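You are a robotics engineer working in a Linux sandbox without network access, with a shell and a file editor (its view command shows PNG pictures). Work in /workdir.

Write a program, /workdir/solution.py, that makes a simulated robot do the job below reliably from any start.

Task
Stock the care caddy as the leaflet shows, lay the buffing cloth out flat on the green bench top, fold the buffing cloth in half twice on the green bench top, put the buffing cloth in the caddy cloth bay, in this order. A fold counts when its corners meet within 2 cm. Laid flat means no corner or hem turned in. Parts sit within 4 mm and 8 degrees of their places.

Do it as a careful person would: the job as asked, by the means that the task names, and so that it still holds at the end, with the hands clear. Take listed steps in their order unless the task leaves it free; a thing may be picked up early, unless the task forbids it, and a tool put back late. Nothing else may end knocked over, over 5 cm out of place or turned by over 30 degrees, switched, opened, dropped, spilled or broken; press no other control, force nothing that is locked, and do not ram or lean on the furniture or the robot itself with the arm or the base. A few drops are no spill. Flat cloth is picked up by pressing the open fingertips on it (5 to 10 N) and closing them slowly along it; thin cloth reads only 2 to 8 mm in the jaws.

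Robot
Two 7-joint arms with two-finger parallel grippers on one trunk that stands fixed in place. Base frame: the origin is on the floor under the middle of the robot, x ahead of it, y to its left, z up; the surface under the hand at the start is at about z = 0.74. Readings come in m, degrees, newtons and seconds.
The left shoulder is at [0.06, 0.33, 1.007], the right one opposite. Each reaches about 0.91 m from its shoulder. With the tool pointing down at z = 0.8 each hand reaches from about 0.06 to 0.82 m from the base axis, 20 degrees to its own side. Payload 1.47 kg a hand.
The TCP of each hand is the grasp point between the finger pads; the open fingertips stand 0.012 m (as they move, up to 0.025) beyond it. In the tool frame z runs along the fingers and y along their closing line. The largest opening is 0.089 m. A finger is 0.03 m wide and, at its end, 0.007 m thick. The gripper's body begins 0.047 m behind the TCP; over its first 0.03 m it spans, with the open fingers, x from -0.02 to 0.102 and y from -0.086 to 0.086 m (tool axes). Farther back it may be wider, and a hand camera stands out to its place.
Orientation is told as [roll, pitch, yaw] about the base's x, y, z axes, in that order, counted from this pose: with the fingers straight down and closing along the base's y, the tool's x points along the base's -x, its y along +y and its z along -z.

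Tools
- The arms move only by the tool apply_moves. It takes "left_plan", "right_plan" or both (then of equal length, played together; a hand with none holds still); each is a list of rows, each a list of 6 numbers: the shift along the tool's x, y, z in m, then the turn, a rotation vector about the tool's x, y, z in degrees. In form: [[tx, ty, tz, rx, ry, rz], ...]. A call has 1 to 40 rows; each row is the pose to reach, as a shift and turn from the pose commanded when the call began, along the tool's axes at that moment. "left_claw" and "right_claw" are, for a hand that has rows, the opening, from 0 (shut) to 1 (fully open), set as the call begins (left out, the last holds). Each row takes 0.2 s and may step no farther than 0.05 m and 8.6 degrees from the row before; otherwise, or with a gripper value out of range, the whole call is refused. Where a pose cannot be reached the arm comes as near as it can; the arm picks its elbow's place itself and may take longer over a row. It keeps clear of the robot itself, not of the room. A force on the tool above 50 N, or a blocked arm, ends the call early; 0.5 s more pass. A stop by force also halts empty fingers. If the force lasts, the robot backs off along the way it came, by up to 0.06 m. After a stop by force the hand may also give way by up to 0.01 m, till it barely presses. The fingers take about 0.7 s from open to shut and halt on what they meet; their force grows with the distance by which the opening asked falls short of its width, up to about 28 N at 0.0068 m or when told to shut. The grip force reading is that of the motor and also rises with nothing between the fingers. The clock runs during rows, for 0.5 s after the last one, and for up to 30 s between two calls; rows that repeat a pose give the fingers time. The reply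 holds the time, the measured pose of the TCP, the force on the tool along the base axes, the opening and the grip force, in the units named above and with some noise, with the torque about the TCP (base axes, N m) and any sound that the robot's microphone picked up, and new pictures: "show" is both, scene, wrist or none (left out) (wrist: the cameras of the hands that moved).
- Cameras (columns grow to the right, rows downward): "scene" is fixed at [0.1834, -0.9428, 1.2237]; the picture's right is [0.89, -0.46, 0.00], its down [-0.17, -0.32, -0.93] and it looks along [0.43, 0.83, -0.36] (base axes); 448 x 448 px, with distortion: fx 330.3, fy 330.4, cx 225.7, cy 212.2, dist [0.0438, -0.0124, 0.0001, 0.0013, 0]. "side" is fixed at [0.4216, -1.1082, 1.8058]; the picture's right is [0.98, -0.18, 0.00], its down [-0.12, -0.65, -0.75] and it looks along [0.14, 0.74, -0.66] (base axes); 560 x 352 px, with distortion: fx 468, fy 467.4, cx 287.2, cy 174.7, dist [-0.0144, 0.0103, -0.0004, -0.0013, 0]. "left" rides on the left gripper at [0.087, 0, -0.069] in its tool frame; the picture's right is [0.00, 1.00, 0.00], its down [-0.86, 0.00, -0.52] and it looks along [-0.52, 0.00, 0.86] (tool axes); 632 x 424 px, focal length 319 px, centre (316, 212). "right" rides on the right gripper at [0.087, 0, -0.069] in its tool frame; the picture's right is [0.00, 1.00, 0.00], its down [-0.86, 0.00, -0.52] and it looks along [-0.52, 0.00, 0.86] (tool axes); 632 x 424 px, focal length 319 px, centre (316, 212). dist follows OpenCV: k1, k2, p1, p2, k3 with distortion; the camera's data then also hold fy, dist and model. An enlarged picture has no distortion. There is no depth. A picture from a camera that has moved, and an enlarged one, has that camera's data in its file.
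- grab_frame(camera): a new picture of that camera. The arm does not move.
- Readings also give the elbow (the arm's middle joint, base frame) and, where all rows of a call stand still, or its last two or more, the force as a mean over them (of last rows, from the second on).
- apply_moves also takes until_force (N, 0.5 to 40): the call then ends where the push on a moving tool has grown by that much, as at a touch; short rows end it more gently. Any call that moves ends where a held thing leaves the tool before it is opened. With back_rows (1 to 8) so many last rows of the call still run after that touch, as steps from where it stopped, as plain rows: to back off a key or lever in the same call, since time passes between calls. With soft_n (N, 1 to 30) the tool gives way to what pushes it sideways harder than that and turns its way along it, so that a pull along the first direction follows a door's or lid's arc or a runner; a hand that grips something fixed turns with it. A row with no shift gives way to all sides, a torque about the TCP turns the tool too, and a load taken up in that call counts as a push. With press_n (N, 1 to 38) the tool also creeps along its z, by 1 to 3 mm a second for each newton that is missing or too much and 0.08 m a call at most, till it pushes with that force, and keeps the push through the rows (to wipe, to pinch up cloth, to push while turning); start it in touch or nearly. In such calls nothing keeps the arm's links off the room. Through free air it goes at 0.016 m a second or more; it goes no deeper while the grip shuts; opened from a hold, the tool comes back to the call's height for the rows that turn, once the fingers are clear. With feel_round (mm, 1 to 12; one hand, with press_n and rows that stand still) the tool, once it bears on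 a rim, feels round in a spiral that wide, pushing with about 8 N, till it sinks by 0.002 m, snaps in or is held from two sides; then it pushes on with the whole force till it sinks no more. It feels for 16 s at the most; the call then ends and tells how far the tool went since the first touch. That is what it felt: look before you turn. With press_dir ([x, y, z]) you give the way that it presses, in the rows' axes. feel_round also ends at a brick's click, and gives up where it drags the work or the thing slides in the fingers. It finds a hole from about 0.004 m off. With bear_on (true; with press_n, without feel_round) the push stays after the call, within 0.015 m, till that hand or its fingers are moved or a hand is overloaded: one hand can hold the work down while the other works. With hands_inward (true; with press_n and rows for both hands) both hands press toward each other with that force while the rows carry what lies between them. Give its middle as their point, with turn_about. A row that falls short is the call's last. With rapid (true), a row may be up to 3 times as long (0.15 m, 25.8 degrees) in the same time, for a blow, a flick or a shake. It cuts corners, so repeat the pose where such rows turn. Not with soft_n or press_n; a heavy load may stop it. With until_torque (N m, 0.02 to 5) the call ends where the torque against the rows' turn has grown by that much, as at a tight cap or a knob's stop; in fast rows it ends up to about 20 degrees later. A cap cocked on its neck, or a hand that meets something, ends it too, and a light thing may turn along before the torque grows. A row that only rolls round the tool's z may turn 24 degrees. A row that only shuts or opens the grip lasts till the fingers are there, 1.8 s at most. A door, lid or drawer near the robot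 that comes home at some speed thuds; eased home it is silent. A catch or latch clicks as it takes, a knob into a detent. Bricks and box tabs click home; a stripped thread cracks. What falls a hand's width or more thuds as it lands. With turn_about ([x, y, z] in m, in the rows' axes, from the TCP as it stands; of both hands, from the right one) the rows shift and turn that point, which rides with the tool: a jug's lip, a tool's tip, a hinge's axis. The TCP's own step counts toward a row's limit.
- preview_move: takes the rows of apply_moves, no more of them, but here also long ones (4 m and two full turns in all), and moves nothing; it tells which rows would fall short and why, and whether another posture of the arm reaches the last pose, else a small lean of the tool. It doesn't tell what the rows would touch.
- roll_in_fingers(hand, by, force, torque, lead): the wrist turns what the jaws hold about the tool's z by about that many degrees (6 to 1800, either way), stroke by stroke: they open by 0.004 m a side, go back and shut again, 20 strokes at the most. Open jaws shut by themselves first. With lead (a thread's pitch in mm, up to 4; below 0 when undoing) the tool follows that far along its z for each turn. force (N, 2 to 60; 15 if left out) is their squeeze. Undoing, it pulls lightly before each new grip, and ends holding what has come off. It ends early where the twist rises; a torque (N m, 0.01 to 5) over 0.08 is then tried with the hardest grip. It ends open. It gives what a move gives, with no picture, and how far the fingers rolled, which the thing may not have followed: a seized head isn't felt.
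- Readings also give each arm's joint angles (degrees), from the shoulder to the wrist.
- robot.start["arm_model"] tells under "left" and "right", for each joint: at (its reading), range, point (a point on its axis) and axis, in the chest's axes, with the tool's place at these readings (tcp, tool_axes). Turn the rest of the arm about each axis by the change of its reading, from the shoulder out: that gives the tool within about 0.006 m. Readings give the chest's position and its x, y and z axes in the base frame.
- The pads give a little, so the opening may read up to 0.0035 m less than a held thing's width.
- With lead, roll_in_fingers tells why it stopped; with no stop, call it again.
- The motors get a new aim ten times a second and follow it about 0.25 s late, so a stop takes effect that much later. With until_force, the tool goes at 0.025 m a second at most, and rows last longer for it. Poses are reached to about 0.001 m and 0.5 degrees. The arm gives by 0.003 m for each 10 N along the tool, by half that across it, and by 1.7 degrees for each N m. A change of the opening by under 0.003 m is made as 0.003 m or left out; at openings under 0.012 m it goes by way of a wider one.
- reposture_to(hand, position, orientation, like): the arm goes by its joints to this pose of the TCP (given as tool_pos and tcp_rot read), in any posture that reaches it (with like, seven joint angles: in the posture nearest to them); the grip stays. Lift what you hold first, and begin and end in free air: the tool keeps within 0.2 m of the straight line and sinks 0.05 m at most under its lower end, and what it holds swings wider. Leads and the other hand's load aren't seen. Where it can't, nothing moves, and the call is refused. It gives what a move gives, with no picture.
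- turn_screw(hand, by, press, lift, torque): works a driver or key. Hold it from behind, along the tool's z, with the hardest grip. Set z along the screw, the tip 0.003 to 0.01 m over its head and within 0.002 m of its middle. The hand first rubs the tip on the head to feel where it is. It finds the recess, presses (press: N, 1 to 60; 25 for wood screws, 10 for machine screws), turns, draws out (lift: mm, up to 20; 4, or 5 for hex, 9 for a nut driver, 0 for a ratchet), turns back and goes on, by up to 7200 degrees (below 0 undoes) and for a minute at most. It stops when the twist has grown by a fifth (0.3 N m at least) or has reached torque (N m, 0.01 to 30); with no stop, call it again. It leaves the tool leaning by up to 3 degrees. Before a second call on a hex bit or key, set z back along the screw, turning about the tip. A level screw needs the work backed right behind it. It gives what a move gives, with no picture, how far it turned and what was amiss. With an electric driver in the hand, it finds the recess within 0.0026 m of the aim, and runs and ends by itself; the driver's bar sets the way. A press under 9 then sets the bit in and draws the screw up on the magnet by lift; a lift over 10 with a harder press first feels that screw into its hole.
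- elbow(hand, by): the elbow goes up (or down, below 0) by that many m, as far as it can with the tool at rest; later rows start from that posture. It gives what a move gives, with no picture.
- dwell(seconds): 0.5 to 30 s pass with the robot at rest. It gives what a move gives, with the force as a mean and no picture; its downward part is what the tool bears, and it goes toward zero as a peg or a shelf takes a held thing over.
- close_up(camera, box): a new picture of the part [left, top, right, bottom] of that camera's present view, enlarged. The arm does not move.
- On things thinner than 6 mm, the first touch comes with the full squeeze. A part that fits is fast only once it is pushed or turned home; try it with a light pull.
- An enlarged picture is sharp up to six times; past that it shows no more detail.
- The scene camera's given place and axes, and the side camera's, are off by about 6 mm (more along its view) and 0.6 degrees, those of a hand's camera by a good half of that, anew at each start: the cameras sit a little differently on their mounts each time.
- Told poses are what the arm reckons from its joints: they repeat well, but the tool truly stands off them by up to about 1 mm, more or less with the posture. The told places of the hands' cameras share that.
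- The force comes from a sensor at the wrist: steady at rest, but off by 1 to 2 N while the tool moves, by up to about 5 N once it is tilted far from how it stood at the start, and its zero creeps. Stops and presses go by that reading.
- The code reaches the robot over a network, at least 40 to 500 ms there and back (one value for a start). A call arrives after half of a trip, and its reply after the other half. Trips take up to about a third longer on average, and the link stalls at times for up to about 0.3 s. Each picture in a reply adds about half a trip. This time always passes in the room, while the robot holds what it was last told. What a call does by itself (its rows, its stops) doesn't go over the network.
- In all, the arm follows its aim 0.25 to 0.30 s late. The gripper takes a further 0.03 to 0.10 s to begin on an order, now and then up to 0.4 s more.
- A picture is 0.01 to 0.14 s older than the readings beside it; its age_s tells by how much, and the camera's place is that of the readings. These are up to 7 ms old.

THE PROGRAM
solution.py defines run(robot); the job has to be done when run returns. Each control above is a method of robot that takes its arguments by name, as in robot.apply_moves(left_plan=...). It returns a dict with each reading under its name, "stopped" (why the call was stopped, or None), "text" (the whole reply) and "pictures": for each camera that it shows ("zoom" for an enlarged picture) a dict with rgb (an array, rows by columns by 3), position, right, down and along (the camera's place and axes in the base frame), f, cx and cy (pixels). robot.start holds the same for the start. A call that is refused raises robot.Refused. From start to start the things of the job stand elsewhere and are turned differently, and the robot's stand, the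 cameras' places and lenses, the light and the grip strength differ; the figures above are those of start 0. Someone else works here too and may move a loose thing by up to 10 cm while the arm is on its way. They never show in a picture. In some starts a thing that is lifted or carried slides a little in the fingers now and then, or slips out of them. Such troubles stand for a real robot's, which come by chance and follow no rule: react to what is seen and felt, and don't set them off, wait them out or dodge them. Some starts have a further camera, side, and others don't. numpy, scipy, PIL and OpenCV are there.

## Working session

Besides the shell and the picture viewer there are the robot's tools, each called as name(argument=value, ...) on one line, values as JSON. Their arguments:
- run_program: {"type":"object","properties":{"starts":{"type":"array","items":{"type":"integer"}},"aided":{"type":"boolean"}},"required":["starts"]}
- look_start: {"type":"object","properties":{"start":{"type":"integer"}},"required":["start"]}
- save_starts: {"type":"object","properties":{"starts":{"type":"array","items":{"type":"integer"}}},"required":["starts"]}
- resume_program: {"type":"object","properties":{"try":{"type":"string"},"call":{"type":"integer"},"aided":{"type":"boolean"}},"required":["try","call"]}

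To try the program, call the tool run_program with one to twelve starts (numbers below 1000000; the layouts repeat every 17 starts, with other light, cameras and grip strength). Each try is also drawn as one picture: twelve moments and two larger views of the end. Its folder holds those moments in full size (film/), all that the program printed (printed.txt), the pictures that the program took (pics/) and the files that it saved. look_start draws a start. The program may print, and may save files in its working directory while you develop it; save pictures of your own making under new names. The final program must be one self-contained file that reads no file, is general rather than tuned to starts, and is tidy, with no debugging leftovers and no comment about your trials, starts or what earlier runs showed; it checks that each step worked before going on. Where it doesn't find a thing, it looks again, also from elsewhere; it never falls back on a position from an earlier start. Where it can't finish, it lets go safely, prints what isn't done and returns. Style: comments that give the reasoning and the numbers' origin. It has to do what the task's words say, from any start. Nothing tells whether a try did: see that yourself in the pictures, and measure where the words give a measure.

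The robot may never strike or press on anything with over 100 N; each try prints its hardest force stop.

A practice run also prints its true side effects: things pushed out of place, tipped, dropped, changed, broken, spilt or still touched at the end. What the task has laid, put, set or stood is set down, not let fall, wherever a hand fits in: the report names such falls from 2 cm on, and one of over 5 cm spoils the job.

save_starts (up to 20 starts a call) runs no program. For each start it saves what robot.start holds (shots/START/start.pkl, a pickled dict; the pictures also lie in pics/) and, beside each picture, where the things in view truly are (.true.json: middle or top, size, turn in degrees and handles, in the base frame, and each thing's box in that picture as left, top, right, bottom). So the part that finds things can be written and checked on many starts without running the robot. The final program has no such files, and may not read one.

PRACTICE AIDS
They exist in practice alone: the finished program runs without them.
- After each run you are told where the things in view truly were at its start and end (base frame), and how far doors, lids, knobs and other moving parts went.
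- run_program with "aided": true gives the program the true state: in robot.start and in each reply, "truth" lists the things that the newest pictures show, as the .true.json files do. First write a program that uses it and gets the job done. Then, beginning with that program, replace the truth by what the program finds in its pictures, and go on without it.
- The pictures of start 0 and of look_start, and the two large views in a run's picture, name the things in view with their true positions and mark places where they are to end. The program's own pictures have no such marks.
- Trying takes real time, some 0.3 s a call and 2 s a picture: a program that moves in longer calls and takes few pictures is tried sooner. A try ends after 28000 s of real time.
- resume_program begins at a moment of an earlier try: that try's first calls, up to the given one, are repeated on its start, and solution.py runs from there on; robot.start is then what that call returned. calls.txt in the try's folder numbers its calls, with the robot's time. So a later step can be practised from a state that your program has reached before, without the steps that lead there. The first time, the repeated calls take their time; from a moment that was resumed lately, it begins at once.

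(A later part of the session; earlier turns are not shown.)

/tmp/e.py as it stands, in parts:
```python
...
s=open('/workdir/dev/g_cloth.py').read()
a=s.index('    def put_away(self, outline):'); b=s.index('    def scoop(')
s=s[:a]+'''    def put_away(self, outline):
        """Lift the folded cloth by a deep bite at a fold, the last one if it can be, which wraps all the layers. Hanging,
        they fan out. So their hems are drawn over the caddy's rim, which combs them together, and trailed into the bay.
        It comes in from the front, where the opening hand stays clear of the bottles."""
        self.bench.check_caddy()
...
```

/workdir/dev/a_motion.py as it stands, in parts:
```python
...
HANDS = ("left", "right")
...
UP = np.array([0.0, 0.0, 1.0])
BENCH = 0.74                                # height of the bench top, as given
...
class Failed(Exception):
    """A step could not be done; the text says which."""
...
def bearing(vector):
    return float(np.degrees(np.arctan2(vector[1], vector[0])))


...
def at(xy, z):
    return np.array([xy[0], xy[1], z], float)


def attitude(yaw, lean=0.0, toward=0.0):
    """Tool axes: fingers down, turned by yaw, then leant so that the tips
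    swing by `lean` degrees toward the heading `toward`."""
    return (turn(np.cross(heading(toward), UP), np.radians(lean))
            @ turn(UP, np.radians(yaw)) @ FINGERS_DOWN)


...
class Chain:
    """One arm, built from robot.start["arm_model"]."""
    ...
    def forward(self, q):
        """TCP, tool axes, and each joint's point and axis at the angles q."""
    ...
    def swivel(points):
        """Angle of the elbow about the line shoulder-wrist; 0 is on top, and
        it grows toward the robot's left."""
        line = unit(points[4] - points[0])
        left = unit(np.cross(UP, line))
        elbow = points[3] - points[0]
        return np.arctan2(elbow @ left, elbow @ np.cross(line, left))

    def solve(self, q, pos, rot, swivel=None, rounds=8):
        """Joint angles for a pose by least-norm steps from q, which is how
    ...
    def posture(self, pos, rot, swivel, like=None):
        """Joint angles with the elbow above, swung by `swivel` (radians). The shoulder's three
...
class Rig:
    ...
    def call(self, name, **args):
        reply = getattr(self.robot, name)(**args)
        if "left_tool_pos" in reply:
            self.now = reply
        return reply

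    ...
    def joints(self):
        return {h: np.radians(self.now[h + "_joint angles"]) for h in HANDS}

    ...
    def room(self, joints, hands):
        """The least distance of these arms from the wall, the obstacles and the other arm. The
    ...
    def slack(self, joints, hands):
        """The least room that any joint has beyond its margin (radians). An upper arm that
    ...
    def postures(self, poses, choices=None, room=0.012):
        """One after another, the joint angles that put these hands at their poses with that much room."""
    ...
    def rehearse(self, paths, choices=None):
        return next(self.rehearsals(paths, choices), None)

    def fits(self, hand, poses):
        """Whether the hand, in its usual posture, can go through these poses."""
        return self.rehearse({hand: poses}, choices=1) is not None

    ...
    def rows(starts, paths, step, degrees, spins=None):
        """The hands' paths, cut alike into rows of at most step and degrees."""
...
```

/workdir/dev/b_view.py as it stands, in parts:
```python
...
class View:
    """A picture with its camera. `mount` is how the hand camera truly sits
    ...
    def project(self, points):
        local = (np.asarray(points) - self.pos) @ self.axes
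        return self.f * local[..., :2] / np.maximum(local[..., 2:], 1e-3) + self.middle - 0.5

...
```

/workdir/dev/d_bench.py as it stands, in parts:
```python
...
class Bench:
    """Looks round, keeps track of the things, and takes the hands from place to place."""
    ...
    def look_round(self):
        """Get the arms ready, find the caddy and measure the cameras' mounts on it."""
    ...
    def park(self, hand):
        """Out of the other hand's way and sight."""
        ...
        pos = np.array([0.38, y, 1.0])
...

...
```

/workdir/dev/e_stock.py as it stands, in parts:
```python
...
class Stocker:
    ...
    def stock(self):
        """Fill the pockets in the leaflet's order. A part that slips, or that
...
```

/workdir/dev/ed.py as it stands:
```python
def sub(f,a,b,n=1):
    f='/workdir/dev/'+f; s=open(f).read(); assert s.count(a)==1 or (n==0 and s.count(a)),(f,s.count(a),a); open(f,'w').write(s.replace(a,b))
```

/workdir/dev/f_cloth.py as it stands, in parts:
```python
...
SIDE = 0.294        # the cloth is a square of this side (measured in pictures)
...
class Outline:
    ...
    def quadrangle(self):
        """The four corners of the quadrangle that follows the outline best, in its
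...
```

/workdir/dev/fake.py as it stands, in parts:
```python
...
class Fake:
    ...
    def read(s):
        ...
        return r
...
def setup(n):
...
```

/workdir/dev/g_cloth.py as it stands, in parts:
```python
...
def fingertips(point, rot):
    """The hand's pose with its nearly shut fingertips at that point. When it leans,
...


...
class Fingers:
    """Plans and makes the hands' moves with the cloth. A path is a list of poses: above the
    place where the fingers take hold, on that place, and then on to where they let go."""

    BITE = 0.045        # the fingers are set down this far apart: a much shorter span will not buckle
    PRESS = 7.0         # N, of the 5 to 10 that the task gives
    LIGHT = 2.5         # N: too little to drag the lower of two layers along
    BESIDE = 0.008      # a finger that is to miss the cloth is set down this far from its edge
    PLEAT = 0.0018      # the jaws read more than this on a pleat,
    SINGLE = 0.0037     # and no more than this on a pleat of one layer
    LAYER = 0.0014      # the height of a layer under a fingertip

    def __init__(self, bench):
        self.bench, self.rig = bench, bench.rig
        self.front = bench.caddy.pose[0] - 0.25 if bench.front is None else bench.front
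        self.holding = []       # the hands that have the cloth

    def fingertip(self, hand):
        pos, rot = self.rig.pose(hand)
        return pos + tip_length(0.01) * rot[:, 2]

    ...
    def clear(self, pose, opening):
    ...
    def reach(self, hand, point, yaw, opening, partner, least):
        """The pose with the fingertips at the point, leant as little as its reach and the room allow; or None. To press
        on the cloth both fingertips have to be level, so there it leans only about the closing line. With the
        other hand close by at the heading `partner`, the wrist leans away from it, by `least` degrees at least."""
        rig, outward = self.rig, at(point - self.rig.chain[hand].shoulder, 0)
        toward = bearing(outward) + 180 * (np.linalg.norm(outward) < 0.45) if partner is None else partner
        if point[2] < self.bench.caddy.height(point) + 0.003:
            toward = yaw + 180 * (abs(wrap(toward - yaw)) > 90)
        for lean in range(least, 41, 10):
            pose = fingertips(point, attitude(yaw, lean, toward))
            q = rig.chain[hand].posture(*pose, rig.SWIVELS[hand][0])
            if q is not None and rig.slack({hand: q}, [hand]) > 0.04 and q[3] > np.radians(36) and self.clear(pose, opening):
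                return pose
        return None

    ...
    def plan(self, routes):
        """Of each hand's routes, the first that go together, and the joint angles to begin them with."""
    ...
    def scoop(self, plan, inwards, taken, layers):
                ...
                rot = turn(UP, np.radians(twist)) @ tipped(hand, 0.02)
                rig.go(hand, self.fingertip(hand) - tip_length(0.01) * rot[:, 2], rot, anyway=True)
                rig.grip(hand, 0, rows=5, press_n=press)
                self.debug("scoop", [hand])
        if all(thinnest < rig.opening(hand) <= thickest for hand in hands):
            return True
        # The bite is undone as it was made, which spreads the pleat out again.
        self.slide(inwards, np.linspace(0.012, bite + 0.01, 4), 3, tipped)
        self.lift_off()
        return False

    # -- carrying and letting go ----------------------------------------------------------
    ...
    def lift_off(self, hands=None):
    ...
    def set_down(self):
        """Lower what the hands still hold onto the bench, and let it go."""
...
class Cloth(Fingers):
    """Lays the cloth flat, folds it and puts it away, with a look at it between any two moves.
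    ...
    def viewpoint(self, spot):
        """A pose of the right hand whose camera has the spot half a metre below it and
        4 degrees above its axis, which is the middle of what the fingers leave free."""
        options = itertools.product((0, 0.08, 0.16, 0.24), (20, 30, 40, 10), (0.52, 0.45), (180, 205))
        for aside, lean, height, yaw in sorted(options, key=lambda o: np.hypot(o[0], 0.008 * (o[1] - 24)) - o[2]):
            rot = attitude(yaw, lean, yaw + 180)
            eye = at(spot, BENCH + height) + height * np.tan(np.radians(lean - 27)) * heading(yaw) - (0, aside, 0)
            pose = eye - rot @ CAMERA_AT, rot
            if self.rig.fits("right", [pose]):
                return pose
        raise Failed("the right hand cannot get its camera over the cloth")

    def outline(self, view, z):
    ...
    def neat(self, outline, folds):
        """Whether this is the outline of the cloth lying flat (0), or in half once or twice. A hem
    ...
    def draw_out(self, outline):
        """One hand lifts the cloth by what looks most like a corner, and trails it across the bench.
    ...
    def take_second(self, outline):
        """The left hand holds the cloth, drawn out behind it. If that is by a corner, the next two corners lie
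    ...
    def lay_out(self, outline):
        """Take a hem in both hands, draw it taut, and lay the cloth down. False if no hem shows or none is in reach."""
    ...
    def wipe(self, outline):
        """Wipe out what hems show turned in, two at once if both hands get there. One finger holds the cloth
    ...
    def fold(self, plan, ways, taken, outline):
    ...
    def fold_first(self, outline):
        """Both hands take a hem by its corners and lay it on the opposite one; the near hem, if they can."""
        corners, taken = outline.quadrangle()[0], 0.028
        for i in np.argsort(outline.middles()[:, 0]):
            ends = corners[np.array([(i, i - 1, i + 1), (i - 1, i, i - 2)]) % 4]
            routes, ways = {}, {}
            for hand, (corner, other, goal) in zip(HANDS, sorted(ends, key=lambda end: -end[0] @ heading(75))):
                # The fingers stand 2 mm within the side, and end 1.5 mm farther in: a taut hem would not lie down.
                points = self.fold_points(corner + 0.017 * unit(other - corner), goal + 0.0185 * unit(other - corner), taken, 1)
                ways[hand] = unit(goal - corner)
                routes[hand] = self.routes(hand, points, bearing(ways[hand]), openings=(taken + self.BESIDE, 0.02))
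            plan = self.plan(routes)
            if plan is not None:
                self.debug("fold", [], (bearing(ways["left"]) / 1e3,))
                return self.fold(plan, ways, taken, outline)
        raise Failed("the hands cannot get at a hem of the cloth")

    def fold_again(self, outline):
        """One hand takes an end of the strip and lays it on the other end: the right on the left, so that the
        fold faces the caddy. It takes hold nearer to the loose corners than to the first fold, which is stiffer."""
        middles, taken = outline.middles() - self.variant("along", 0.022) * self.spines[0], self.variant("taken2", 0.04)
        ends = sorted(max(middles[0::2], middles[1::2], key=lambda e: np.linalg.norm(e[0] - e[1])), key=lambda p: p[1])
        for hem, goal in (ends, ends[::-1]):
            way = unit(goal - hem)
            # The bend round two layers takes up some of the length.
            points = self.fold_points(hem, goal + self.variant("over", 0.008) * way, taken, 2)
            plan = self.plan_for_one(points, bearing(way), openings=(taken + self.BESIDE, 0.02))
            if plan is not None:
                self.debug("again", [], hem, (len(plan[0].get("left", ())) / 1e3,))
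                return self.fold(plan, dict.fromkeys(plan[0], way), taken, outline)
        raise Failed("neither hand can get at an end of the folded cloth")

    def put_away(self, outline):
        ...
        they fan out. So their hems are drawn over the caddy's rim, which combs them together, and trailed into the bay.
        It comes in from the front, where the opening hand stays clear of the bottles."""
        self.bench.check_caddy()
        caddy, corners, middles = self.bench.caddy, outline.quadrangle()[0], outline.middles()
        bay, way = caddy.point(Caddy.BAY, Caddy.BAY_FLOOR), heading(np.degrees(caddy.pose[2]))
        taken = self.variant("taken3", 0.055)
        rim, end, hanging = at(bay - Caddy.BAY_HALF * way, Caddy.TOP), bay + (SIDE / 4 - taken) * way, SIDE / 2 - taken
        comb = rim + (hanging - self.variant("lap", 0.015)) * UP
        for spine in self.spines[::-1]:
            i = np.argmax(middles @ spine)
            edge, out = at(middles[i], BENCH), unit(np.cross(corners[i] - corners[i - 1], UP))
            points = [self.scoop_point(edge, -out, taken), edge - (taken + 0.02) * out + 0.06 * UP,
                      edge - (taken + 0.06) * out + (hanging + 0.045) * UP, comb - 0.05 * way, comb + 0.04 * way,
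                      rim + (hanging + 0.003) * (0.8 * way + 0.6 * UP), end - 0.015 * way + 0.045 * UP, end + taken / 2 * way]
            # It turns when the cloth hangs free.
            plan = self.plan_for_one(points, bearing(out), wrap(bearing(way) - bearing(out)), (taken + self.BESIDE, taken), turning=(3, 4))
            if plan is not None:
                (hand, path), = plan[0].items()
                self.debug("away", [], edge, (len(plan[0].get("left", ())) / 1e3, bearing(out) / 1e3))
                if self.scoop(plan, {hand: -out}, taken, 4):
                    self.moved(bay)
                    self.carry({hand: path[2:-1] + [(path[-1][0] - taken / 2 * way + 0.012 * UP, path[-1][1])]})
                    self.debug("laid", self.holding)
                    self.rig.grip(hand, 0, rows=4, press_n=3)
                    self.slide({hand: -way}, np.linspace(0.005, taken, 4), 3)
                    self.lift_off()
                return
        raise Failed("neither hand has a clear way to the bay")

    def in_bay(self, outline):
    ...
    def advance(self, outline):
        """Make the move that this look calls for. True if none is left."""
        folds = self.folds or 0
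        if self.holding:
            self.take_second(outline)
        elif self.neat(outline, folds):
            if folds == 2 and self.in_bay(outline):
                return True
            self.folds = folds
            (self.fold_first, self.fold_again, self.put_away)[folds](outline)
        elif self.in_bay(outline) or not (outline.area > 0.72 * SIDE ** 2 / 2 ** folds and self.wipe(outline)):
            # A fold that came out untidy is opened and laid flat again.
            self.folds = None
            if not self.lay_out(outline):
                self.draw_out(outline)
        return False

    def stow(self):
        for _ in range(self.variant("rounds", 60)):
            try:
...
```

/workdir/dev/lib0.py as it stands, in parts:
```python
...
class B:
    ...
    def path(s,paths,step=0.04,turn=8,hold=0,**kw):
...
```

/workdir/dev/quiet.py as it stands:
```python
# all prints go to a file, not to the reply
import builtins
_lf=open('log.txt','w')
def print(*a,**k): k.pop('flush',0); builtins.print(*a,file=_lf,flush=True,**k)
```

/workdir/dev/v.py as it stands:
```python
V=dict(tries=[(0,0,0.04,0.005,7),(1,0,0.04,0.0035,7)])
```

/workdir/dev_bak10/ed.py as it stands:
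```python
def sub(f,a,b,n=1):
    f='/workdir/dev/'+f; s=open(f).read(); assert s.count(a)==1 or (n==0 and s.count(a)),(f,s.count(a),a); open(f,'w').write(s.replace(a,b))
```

```bash
cd /workdir; cat > /tmp/e1.py <<'E'
exec(open('/workdir/dev/ed.py').read())
sub('g_cloth.py','''        for spine in self.spines[::-1]:
            i = np.argmax(middles @ spine)''','''        # At the end of its reach, the hand cannot open with both fingertips down.
        for spine, raised in itertools.product(self.spines[::-1], (0, 0.006)):
            i = np.argmax(middles @ spine)''')
sub('g_cloth.py','''end - 0.015 * way + 0.045 * UP, end + taken / 2 * way]''','''end - 0.015 * way + 0.045 * UP, end + taken / 2 * way + raised * UP]''')
E
python3 /tmp/e1.py; (W=f A="[0,15,-15]" python3 dev/t_plan.py 10 12 11 > /tmp/o1 2>&1 &  W=f A="[0,15,-15]" python3 dev/t_plan.py 15 0 6 > /tmp/o2 2>&1; wait); cat /tmp/o1 /tmp/o2 | cut -c1-200
```

```text
start 10 0.428 0.014 [ 0.885 -0.14   0.232]
  fold1 view [-0.02 -0.01]  fold [0]   l:yaw270 ln2 sw-29 r:yaw270 ln2 sw0   r:yaw271 ln20 sw1 l:yaw270 ln0 sw-43 -> None cpu1.2 sim35 rep3
  fold2 view [-0.02 -0.01]  again [6]   l:yaw180 ln7 sw-35   l:yaw180 ln0 sw-30 -> None cpu1.7 sim40 rep2
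  bay view [-0.02 -0.09] FAILED neither hand has a clear way to the bay cpu12.1 sim14 rep2
  fold1 view [-0.02 -0.09]  fold [15]   l:yaw285 ln2 sw-25 r:yaw285 ln2 sw0   r:yaw287 ln30 sw1 l:yaw285 ln0 sw-40 -> None cpu1.8 sim35 rep3
  fold2 view [-0.02 -0.01]  again [6]   l:yaw194 ln12 sw-36   l:yaw195 ln0 sw-27 -> None cpu2.1 sim41 rep2
  bay view [-0.02 -0.09]  away [0, -75]   r:yaw191 ln31 sw8   r:yaw270 ln0 sw-9 -> None cpu2.8 sim50 rep4
  fold1 view [0.06 0.  ]  fold [-15]   l:yaw255 ln2 sw-32 r:yaw255 ln2 sw0   r:yaw255 ln0 sw2 l:yaw255 ln0 sw-45 -> None cpu0.8 sim34 rep2
  fold2 view [-0.02 -0.01]  again [6]   l:yaw165 ln7 sw-33   l:yaw165 ln0 sw-30 -> None cpu2.3 sim39 rep2
  bay view [-0.02 -0.09]  away [0, 165]   r:yaw260 ln40 sw-20   r:yaw90 ln10 sw23 -> None cpu10.1 sim49 rep3
start 12 0.278 0.214 [0.72  0.064 0.314]
  fold1 view [-0.02 -0.09]  fold [0]   l:yaw270 ln2 sw-31 r:yaw270 ln2 sw1   r:yaw272 ln20 sw1 l:yaw270 ln0 sw-44 -> None cpu2.3 sim32 rep2
  fold2 view [-0.02 -0.09]  again [6]   l:yaw180 ln7 sw-35   l:yaw180 ln0 sw-33 -> None cpu2.3 sim35 rep0
  bay view [-0.02 -0.17]  away [9, -90]   l:yaw180 ln7 sw-31   l:yaw270 ln0 sw-56 -> None cpu3.2 sim49 rep3
  fold1 view [ 0.06 -0.  ] FAILED the hands cannot get at a hem of the cloth cpu5.1 sim9 rep1
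  fold1 view [ 0.06 -0.  ]  fold [165]   l:yaw255 ln2 sw-46 r:yaw255 ln10 sw-3   r:yaw255 ln0 sw-1 l:yaw255 ln0 sw-32 -> None cpu2.4 sim34 rep4
  fold2 view [ 0.06 -0.13]  again [6]   l:yaw165 ln7 sw-50   l:yaw165 ln0 sw-26 -> None cpu2.7 sim36 rep0
  bay view [ 0.06 -0.21]  away [9, -105]   l:yaw165 ln7 sw-40   l:yaw270 ln0 sw-82 -> None cpu3.6 sim46 rep2
start 11 0.378 0.114 [0.837 0.076 0.247]
  fold1 view [-0.02 -0.09]  fold [0]   l:yaw270 ln2 sw-20 r:yaw270 ln2 sw0   r:yaw272 ln20 sw1 l:yaw270 ln0 sw-38 -> None cpu1.5 sim34 rep3
  fold2 view [-0.02 -0.09]  again [6]   l:yaw180 ln7 sw-34   l:yaw180 ln0 sw-30 -> None cpu2.2 sim39 rep2
  bay view [-0.11 -0.05]  away [9, -90]   l:yaw180 ln7 sw-35   l:yaw270 ln0 sw-50 -> None cpu2.7 sim55 rep5
  fold1 view [ 0.06 -0.  ]  fold [15]   l:yaw285 ln2 sw-26 r:yaw285 ln2 sw0   r:yaw288 ln30 sw1 l:yaw285 ln0 sw-41 -> None cpu1.6 sim37 rep1
  fold2 view [-0.02 -0.09]  again [6]   l:yaw195 ln7 sw-33   l:yaw195 ln0 sw-27 -> None cpu2.1 sim42 rep3
  bay view [-0.11 -0.13]  away [9, -75]   l:yaw195 ln7 sw-35   l:yaw270 ln0 sw-49 -> None cpu2.7 sim48 rep2
  fold1 view [ 0.06 -0.  ]  fold [-15]   l:yaw255 ln2 sw-31 r:yaw255 ln2 sw1   r:yaw255 ln10 sw1 l:yaw255 ln0 sw-44 -> None cpu0.9 sim37 rep2
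  fold2 view [-0.03 -0.08]  again [6]   l:yaw165 ln7 sw-34   l:yaw165 ln0 sw-33 -> None cpu2.4 sim39 rep2
  bay view [-0.11 -0.05]  away [9, -105]   l:yaw165 ln7 sw-34   l:yaw270 ln0 sw-51 -> None cpu2.5 sim55 rep5
start 15 0.228 0.064 [0.654 0.028 0.105]
  fold1 view [ 0.06 -0.05]  fold [0]   l:yaw269 ln20 sw-39 r:yaw270 ln2 sw0   r:yaw270 ln0 sw2 l:yaw270 ln0 sw-54 -> None cpu1.0 sim30 rep1
  fold2 view [-0.02 -0.01]  again [6]   l:yaw180 ln7 sw-36   l:yaw180 ln0 sw-28 -> None cpu1.4 sim37 rep1
  bay view [-0.02 -0.09]  away [9, -90]   l:yaw180 ln7 sw-31   l:yaw270 ln0 sw-61 -> None cpu1.8 sim48 rep3
  fold1 view [ 0.06 -0.  ] FAILED the hands cannot get at a hem of the cloth cpu3.0 sim9 rep1
  fold1 view [ 0.06 -0.  ]  fold [-15]   l:yaw255 ln2 sw-26 r:yaw255 ln2 sw0   r:yaw255 ln0 sw3 l:yaw255 ln0 sw-38 -> None cpu0.7 sim31 rep2
  fold2 view [-0.02 -0.01]  again [6]   l:yaw165 ln7 sw-32   l:yaw165 ln0 sw-29 -> None cpu1.7 sim34 rep0
  bay view [-0.03 -0.08]  away [0, -105]   r:yaw165 ln7 sw-1   r:yaw270 ln0 sw-1 -> None cpu1.8 sim52 rep5
start 0 0.278 0.014 [ 0.762 -0.12   0.247]
  fold1 view [-0.02 -0.01]  fold [0]   l:yaw270 ln2 sw-27 r:yaw270 ln2 sw0   r:yaw270 ln0 sw2 l:yaw270 ln0 sw-35 -> None cpu0.9 sim34 rep3
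  fold2 view [-0.02 -0.01]  again [6]   l:yaw180 ln7 sw-38   l:yaw180 ln0 sw-30 -> None cpu1.2 sim37 rep1
  bay   BOXED right
   BOXED right
   BOXED right
 FAILED there is no clear way for the right arm cpu5.2 sim9 rep1
  fold1   BOXED right
   BOXED right
   BOXED right
 FAILED there is no clear way for the right arm cpu4.8 sim3 rep0
  fold1   BOXED right
   BOXED right
   BOXED right
 FAILED there is no clear way for the right arm cpu4.9 sim3 rep0
start 6 0.378 0.014 [ 0.853 -0.024  0.187]
  fold1 view [-0.02 -0.01]  fold [0]   l:yaw270 ln2 sw-20 r:yaw270 ln2 sw0   r:yaw270 ln10 sw1 l:yaw270 ln0 sw-37 -> None cpu1.0 sim33 rep2
  fold2 view [-0.03  0.  ]  again [6]   l:yaw180 ln7 sw-33   l:yaw180 ln0 sw-28 -> None cpu1.6 sim40 rep2
  bay view [-0.03 -0.08]  away [0, -90]   r:yaw178 ln21 sw6   r:yaw270 ln0 sw-10 -> None cpu2.6 sim50 rep4
  fold1 view [0.06 0.  ]  fold [15]   l:yaw285 ln2 sw-37 r:yaw285 ln2 sw0   r:yaw285 ln10 sw1 l:yaw285 ln0 sw-46 -> None cpu1.0 sim37 rep3
  fold2 view [-0.02 -0.01]  again [6]   l:yaw195 ln7 sw-33   l:yaw195 ln0 sw-25 -> None cpu1.8 sim40 rep2
  bay view [-0.03 -0.08]  away [0, -75]   r:yaw193 ln21 sw2   r:yaw270 ln0 sw-6 -> None cpu2.5 sim50 rep4
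  fold1 view [0.06 0.  ]  fold [-15]   l:yaw255 ln2 sw-27 r:yaw255 ln2 sw0   r:yaw255 ln0 sw2 l:yaw255 ln0 sw-42 -> None cpu0.6 sim36 rep3
  fold2 view [-0.03  0.  ]  again [6]   l:yaw165 ln7 sw-33   l:yaw165 ln0 sw-31 -> None cpu2.3 sim39 rep2
  bay view [-0.02 -0.01]  away [0, -105]   r:yaw161 ln31 sw16   r:yaw270 ln0 sw-13 -> None cpu2.8 sim51 rep4
```

```bash
cd /workdir; cat > /tmp/t.py <<'E'
import os,sys; os.environ['W']='f'; sys.argv=['x','0']; exec(open('/workdir/dev/t_plan.py').read())
print(); J=g.joints(); print({h:np.degrees(q).round() for h,q in J.items()},[g.pose(h)[0] for h in HANDS],g.room(J,HANDS),g.slack(J,['right']))
P=c.viewpoint(c.spot); print(P[0],bearing(-P[1][:,0]))
for K in g.postures({'right':P}): print(np.degrees(K['right']).round(),g.room(K,['right']),g.slack(K,['right']))
q=J['right']
for p in g.rows({'right':g.pose('right')},{'right':[P]},0.05,12)['right']:
    q=g.chain['right'].solve(q,*p); K=dict(J,right=q); print(p[0],np.degrees(q).round(),round(np.degrees(Chain.swivel(g.chain['right'].forward(q)[2]))),round(g.room(K,['right']),3),round(g.slack(K,['right']),2))
E
python3 /tmp/t.py | tail -22
cat > /tmp/t2.py <<'E'
import sys; sys.argv=['x']; exec(open('/workdir/dev/t_plan.py').read())
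r,b,g=setup(10); c=Cloth(b); p=np.array([0.728,-0.136,0.752]); print(b.leaflet,[ (k.centre,k.half) for k in g.obstacles])
for lean in (0,10,20,30,40):
    pose=fingertips(p,attitude(270,lean,-35)); q=g.chain['left'].posture(*pose,np.radians(-30))
    print(lean,None if q is None else (np.degrees(q).round(),g.slack({'left':q},['left'])),c.clear(pose,0.055),c.clear(pose,0.03))
E
python3 /tmp/t2.py
```

```text
start 0 0.278 0.014 [ 0.762 -0.12   0.247]
  fold1 view [-0.02 -0.01]  fold [0]   l:yaw270 ln2 sw-27 r:yaw270 ln2 sw0   r:yaw270 ln0 sw2 l:yaw270 ln0 sw-35 -> None cpu0.8 sim34 rep3
  fold2 view [-0.02 -0.01]  again [6]   l:yaw180 ln7 sw-38   l:yaw180 ln0 sw-30 -> None cpu1.1 sim37 rep1
  bay   BOXED right
   BOXED right
   BOXED right
 FAILED there is no clear way for the right arm cpu4.7 sim9 rep1
{'left': array([ 124.,   43., -140.,  138.,   27.,   78.,  -30.]), 'right': array([  5., -14.,  -0., 111.,   0.,  82.,   5.])} [array([0.38 , 0.355, 1.   ]), array([ 0.466, -0.292,  1.087])] 0.03600485049585245 0.5998719353734893
[0.544 0.157 1.165] -155.00000000000003
[48. 45.  1. 24. -9. 93. 22.] 0.08259496863714492 0.0796125244949149
[ 0.474 -0.247  1.095] [  8. -12.   3. 109.   1.  81.   8.] 1 0.305 0.55
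[ 0.482 -0.202  1.103] [ 10. -10.   6. 107.   2.  80.  11.] 2 0.302 0.5
[ 0.489 -0.157  1.111] [ 12.  -8.   9. 103.   2.  78.  13.] 2 0.3 0.45
[ 0.497 -0.112  1.119] [14. -4. 12. 99.  1. 77. 16.] 1 0.278 0.4
[ 0.505 -0.068  1.126] [17.  0. 14. 93. -1. 77. 19.] 0 0.239 0.35
[ 0.513 -0.023  1.134] [19.  5. 17. 87. -4. 76. 21.] -2 0.201 0.31
[0.521 0.022 1.142] [22. 11. 19. 79. -8. 77. 24.] -5 0.166 0.27
[0.529 0.067 1.15 ] [ 27.  18.  21.  69. -12.  79.  26.] -8 0.133 0.25
[0.536 0.112 1.158] [ 32.  27.  21.  56. -17.  82.  27.] -12 0.105 0.24
[ 0.885 -0.14   0.232] [(array([ 0.951, -0.125,  0.872]), array([0.003, 0.215, 0.148])), (array([ 1.026, -0.107,  0.83 ]), array([0.05, 0.21, 0.09]))]
0 None True True
10 None True True
20 None True True
30 (array([ 52.,  71., -32.,  54.,  45.,  34., 106.]), np.float64(0.599723319554726)) False True
40 (array([ 57.,  68., -32.,  65.,  65.,  19.,  88.]), np.float64(0.6548307796082236)) False TrueAttributeError: 'NoneType' object has no attribute 'degrees'

The above exception was the direct cause of the following exception:

Traceback (most recent call last):
  File "/tmp/t.py", line 7, in <module>
    q=g.chain['right'].solve(q,*p); K=dict(J,right=q); print(p[0],np.degrees(q).round(),round(np.degrees(Chain.swivel(g.chain['right'].forward(q)[2]))),round(g.room(K,['right']),3),round(g.slack(K,['right']),2))
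                                                                  ~~~~~~~~~~^^^
TypeError: loop of ufunc does not support argument 0 of type NoneType which has no callable degrees method
```

```bash
cd /workdir; cat > /tmp/e1.py <<'E'
exec(open('/workdir/dev/ed.py').read())
sub('g_cloth.py','''        for spine, raised in itertools.product(self.spines[::-1], (0, 0.006)):''','''        for spine, (spread, raised) in itertools.product(self.spines[::-1], ((taken, 0), (0.025, 0.006))):''')
sub('g_cloth.py','''end + taken / 2 * way + raised * UP]''','''end + spread / 2 * way + raised * UP]''')
sub('g_cloth.py','''(taken + self.BESIDE, taken), turning=(3, 4))''','''(taken + self.BESIDE, spread), turning=(3, 4))''')
sub('g_cloth.py','''[(path[-1][0] - taken / 2 * way + 0.012 * UP, path[-1][1])]})''','''[(path[-1][0] - spread / 2 * way + 0.012 * UP, path[-1][1])]})''')
sub('g_cloth.py','''np.linspace(0.005, taken, 4), 3)''','''np.linspace(0.005, spread, 4), 3)''')
sub('g_cloth.py','''            if self.rig.fits("right", [pose]):
                return pose
        raise Failed("the right hand cannot get its camera over the cloth")''','''            joints = self.rig.rehearse({"right": [pose]}, choices=1)
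            if joints is not None and joints["right"][3] > self.BENT:
                return pose
        raise Failed("the right hand cannot get its camera over the cloth")''')
sub('g_cloth.py','''q[3] > np.radians(36) and''','''q[3] > self.BENT and''')
sub('g_cloth.py','''    LAYER = 0.0014      # the height of a layer under a fingertip
''','''    LAYER = 0.0014      # the height of a layer under a fingertip
    BENT = np.radians(36)       # an elbow that is bent less leaves the arm no reach in reserve
''')
sub('g_cloth.py','''                return self.fold(plan, ways, taken, outline)
        raise Failed("the hands cannot get at a hem of the cloth")''','''                self.fold(plan, ways, taken, outline)
                return True
        return False''')
sub('g_cloth.py','''                return self.fold(plan, dict.fromkeys(plan[0], way), taken, outline)
        raise Failed("neither hand can get at an end of the folded cloth")''','''                self.fold(plan, dict.fromkeys(plan[0], way), taken, outline)
                return True
        return False''')
sub('g_cloth.py','''                    self.lift_off()
                return
        raise Failed("neither hand has a clear way to the bay")''','''                    self.lift_off()
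                return True
        return False''')
sub('g_cloth.py','''        folds = self.folds or 0
        if self.holding:
            self.take_second(outline)
        elif self.neat(outline, folds):
            if folds == 2 and self.in_bay(outline):
                return True
            self.folds = folds
            (self.fold_first, self.fold_again, self.put_away)[folds](outline)
        elif self.in_bay(outline) or not (outline.area > 0.72 * SIDE ** 2 / 2 ** folds and self.wipe(outline)):
            # A fold that came out untidy is opened and laid flat again.
            self.folds = None
            if not self.lay_out(outline):
                self.draw_out(outline)
        return False
''','''        folds = self.folds or 0
        if self.holding:
            self.take_second(outline)
            return False
        if self.neat(outline, folds):
            if folds == 2 and self.in_bay(outline):
                return True
            self.folds = folds
            moved = (self.fold_first, self.fold_again, self.put_away)[folds](outline)
        else:
            moved = outline.area > 0.72 * SIDE ** 2 / 2 ** folds and not self.in_bay(outline) and self.wipe(outline)
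        if not moved:       # a fold that came out untidy, or lies out of reach, is opened and laid flat again
            self.folds = None
            if not self.lay_out(outline):
                self.draw_out(outline)
        return False
''')
E
python3 /tmp/e1.py; cat > dev/c1.py <<'E'
VAR={}
def _snap(s,tag):
    g=s.rig; cam='side' if 'side' in g.robot.start['pictures'] or getattr(g,'hasside',False) else 'scene'
    if not hasattr(g,'sv'): g.sv=View(g.robot.start['pictures'].get(cam) or g.call('grab_frame',camera=cam)['pictures'][cam])
    hs=list(s.holding) or None
    c=np.mean([s.fingertip(h) for h in hs],0) if hs else s.spot.copy(); c=(c+at(s.middle,(c[2]+BENCH)/2))/2
    u=g.sv.project(c); r=g.sv.f*0.22/np.linalg.norm(c-g.sv.pos); H,W=g.sv.rgb.shape[:2]
    u=np.clip(u,[1.5*r,r],[W-1.5*r,H-r])
    p=g.call('close_up',camera=cam,box=[int(u[0]-1.5*r),int(u[1]-r),int(u[0]+1.5*r),int(u[1]+r)])['pictures']['zoom']
    pickle.dump(dict(pic=p,truth=dict(g.truth)),open(f'x{g.n:03d}_{tag}.pkl','wb'))
class TimeUp(Exception): pass
def _cd(s,tag,hands,*a):
    r=s.rig.now; f=lambda v:np.round(np.array(v)*1e3).astype(int).tolist()
    if tag=='sides':
        o=a[0]; q,stray=o.quadrangle(); t=s.rig.truth.get('buffing cloth')
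        print(f"#{s.rig.n} t={r['clock']:.0f} LOOK folds={s.folds} open={o.area/SIDE**2:.2f} whole={o.whole} bay={int(s.in_bay(o))} neat={int(_neat(s,o,s.folds or 0))} sides",f(np.linalg.norm(q-np.roll(q,1,0),axis=1)),'stray',f(stray),'mid',f(o.centre[:2]),*(['truth',f(t['own_corners']),t['lies_open'],t['top_z'],'apart',_apart(t['own_corners'],s.folds)] if t else []))
        if time.time()-s.rig.t0>VAR.get('real',1e9): raise TimeUp()
        return
    if tag not in ('carried','open','op','up'): print(f"#{s.rig.n} t={r['clock']:.0f} {tag}",*[f"{h[0]}{f(s.fingertip(h))} yaw{bearing(-s.rig.pose(h)[1][:,0])%360:.0f} ln{np.degrees(np.arccos(-s.rig.pose(h)[1][2,2])):.0f} sw{np.degrees(Chain.swivel(s.rig.chain[h].forward(s.rig.joints()[h])[2])):.0f} F{r[h+'_wrist_force']} w{r[h+'_gripper_width']*1e3:.1f}" for h in hands],*[f(x) for x in a])
    if tag in SNAP and s.folds: _snap(s,tag)
    if tag in WRIST and s.folds:
        for h in hands:
            p=s.rig.call('close_up',camera=h,box=[106,100,526,380])['pictures']['zoom']; pickle.dump(dict(pic=p),open(f'w{s.rig.n:03d}_{tag}_{h[0]}.pkl','wb'))
SNAP=(); WRIST=('scoop',)
Fingers.debug=_cd; Fingers.variant=lambda s,k,d:VAR.get(k,d)
_neat=Cloth.neat
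def _tneat(s,o,folds):
    t=s.rig.truth.get('buffing cloth')
    if not folds or not t or not VAR.get('truth'): return _neat(s,o,folds)
    return _apart(t['own_corners'],folds)<=VAR['truth'] and abs(o.area/SIDE**2*2**folds-1)<0.2
Cloth.neat=_tneat
def run(robot):
    b=Bench(robot); g=b.rig
    try:
        b.look_round(); print('cad',b.caddy.pose*[1e3,1e3,57.3],round(b.caddy.misfit,2),[p.key for p in b.parts if p.pose is None],b.front,g.wall_y)
        Stocker(b).stock()
    except Exception: print(traceback.format_exc()[-900:])
    try:
        print('CLOTH',g.n); c=Cloth(b)
        while True:
            c.stow(); print('DONE')
            if not VAR.get('loop'): break
            c.folds=None
    except TimeUp: c.set_down()
    except Exception: print(traceback.format_exc()[-900:])
    for h in HANDS: b.park(h)
    print('rt',round(time.time()-g.t0),g.now['clock'],[p.key for p in b.parts if not p.seated])

def _apart(C,folds):
    C=np.array(C); D=cdist(C,C)*1e3
    return round(D.max()) if folds==2 else round(min(max(D[0,1],D[2,3]),max(D[0,3],D[1,2]))) if folds==1 else ''
E
echo "VAR.update(truth=22,loop=1,real=1300)" > dev/v.py; ./mk.sh quiet.py r1.py c1.py v.py; (W=f python3 dev/t_plan.py 10 0 > /tmp/o1 2>&1 &  W=dl python3 dev/t_plan.py 12 > /tmp/o2 2>&1; wait); cat /tmp/o1 /tmp/o2 | cut -c1-200
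```

```text
2685 ../solution.py

start 10 0.428 0.014 [ 0.885 -0.14   0.232]
  fold1 view [-0.03 -0.08]  fold [0]   l:yaw270 ln2 sw-29 r:yaw270 ln2 sw0   r:yaw271 ln20 sw1 l:yaw270 ln0 sw-43 -> True cpu1.4 sim35 rep3
  fold2 view [-0.02 -0.01]  again [6]   l:yaw180 ln7 sw-35   l:yaw180 ln0 sw-30 -> True cpu2.0 sim40 rep2
  bay view [-0.02 -0.09]  away [9, -90]   l:yaw180 ln7 sw-33   l:yaw266 ln30 sw-40 -> True cpu6.3 sim50 rep3
start 0 0.278 0.014 [ 0.762 -0.12   0.247]
  fold1 view [-0.02 -0.01]  fold [0]   l:yaw270 ln2 sw-27 r:yaw270 ln2 sw0   r:yaw270 ln0 sw2 l:yaw270 ln0 sw-35 -> True cpu0.9 sim34 rep3
  fold2 view [-0.02 -0.01]  again [6]   l:yaw180 ln7 sw-38   l:yaw180 ln0 sw-30 -> True cpu1.2 sim37 rep1
  bay view [-0.02 -0.09]  away [0, -90]   r:yaw180 ln7 sw-0   r:yaw270 ln0 sw1 -> True cpu1.7 sim46 rep2
start 12 0.278 0.214 [0.72  0.064 0.314]
  draw view [-0.02 -0.09]  trail [0]   l:yaw345 ln0 sw-70   l:yaw170 ln0 sw-22 -> None cpu2.1 sim25 rep0
  join1 view [ 0.06 -0.13]   l:yaw260 ln0 sw-56 -> None cpu10.4 sim19 rep3
  draw view [ 0.06 -0.13]  trail [0]   l:yaw78 ln10 sw-40   l:yaw170 ln0 sw-49 -> None cpu1.9 sim33 rep3
  again view [ 0.06 -0.13]   l:yaw260 ln0 sw-74 -> None cpu1.5 sim17 rep2
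  join-1 view [ 0.06 -0.13]  join [900]   r:yaw291 ln30 sw-10 span0.24   l:yaw270 ln0 sw-33 r:yaw270 ln10 sw3 -> None cpu12.5 sim43 rep8
  draw view [ 0.06 -0.13]  trail [0]   l:yaw167 ln0 sw-44   l:yaw170 ln0 sw-24 -> None cpu2.1 sim29 rep2
  again view [ 0.06 -0.13]   l:yaw260 ln0 sw-46 -> None cpu1.5 sim19 rep3
  again view [ 0.06 -0.13]   l:yaw87 ln40 sw3 -> None cpu2.4 sim19 rep2
  join1 view [-0.02 -0.09] -> None cpu3.6 sim14 rep2
  draw view [-0.02 -0.09]  trail [0]   l:yaw253 ln0 sw-60   l:yaw170 ln0 sw-23 -> None cpu1.6 sim35 rep4
  again view [ 0.06 -0.13]   l:yaw260 ln0 sw-56 -> None cpu1.6 sim19 rep3
  again view [ 0.06 -0.13]   l:yaw215 ln0 sw-40 -> None cpu2.1 sim17 rep2
  again view [ 0.06 -0.13]   l:yaw215 ln0 sw-37 -> None cpu1.5 sim17 rep2
  join-1 view [ 0.06 -0.13]  join [900]   r:yaw111 ln30 sw-4 span0.26   l:yaw270 ln0 sw-32 r:yaw90 ln10 sw6 -> None cpu12.6 sim38 rep5
  draw view [ 0.06 -0.13]  trail [0]   l:yaw135 ln0 sw-60   l:yaw170 ln0 sw-28 -> None cpu1.9 sim32 rep2
  join1 view [ 0.06 -0.13]   l:yaw260 ln0 sw-52 -> None cpu10.2 sim13 rep0
  near view [ 0.06 -0.13]  chose [0, 1, 200]   r:yaw270 ln0 sw-0 l:yaw270 ln0 sw-31 span0.27   r:yaw270 ln10 sw1 l:yaw270 ln0 sw-36 -> True cpu4.9 sim36 rep2
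  far view [ 0.06 -0.13]  chose [0, -1, 250]   r:yaw270 ln20 sw-6 l:yaw270 ln0 sw-38 span0.27   r:yaw270 ln0 sw-1 l:yaw270 ln0 sw-26 -> True cpu3.9 sim39 rep3
```

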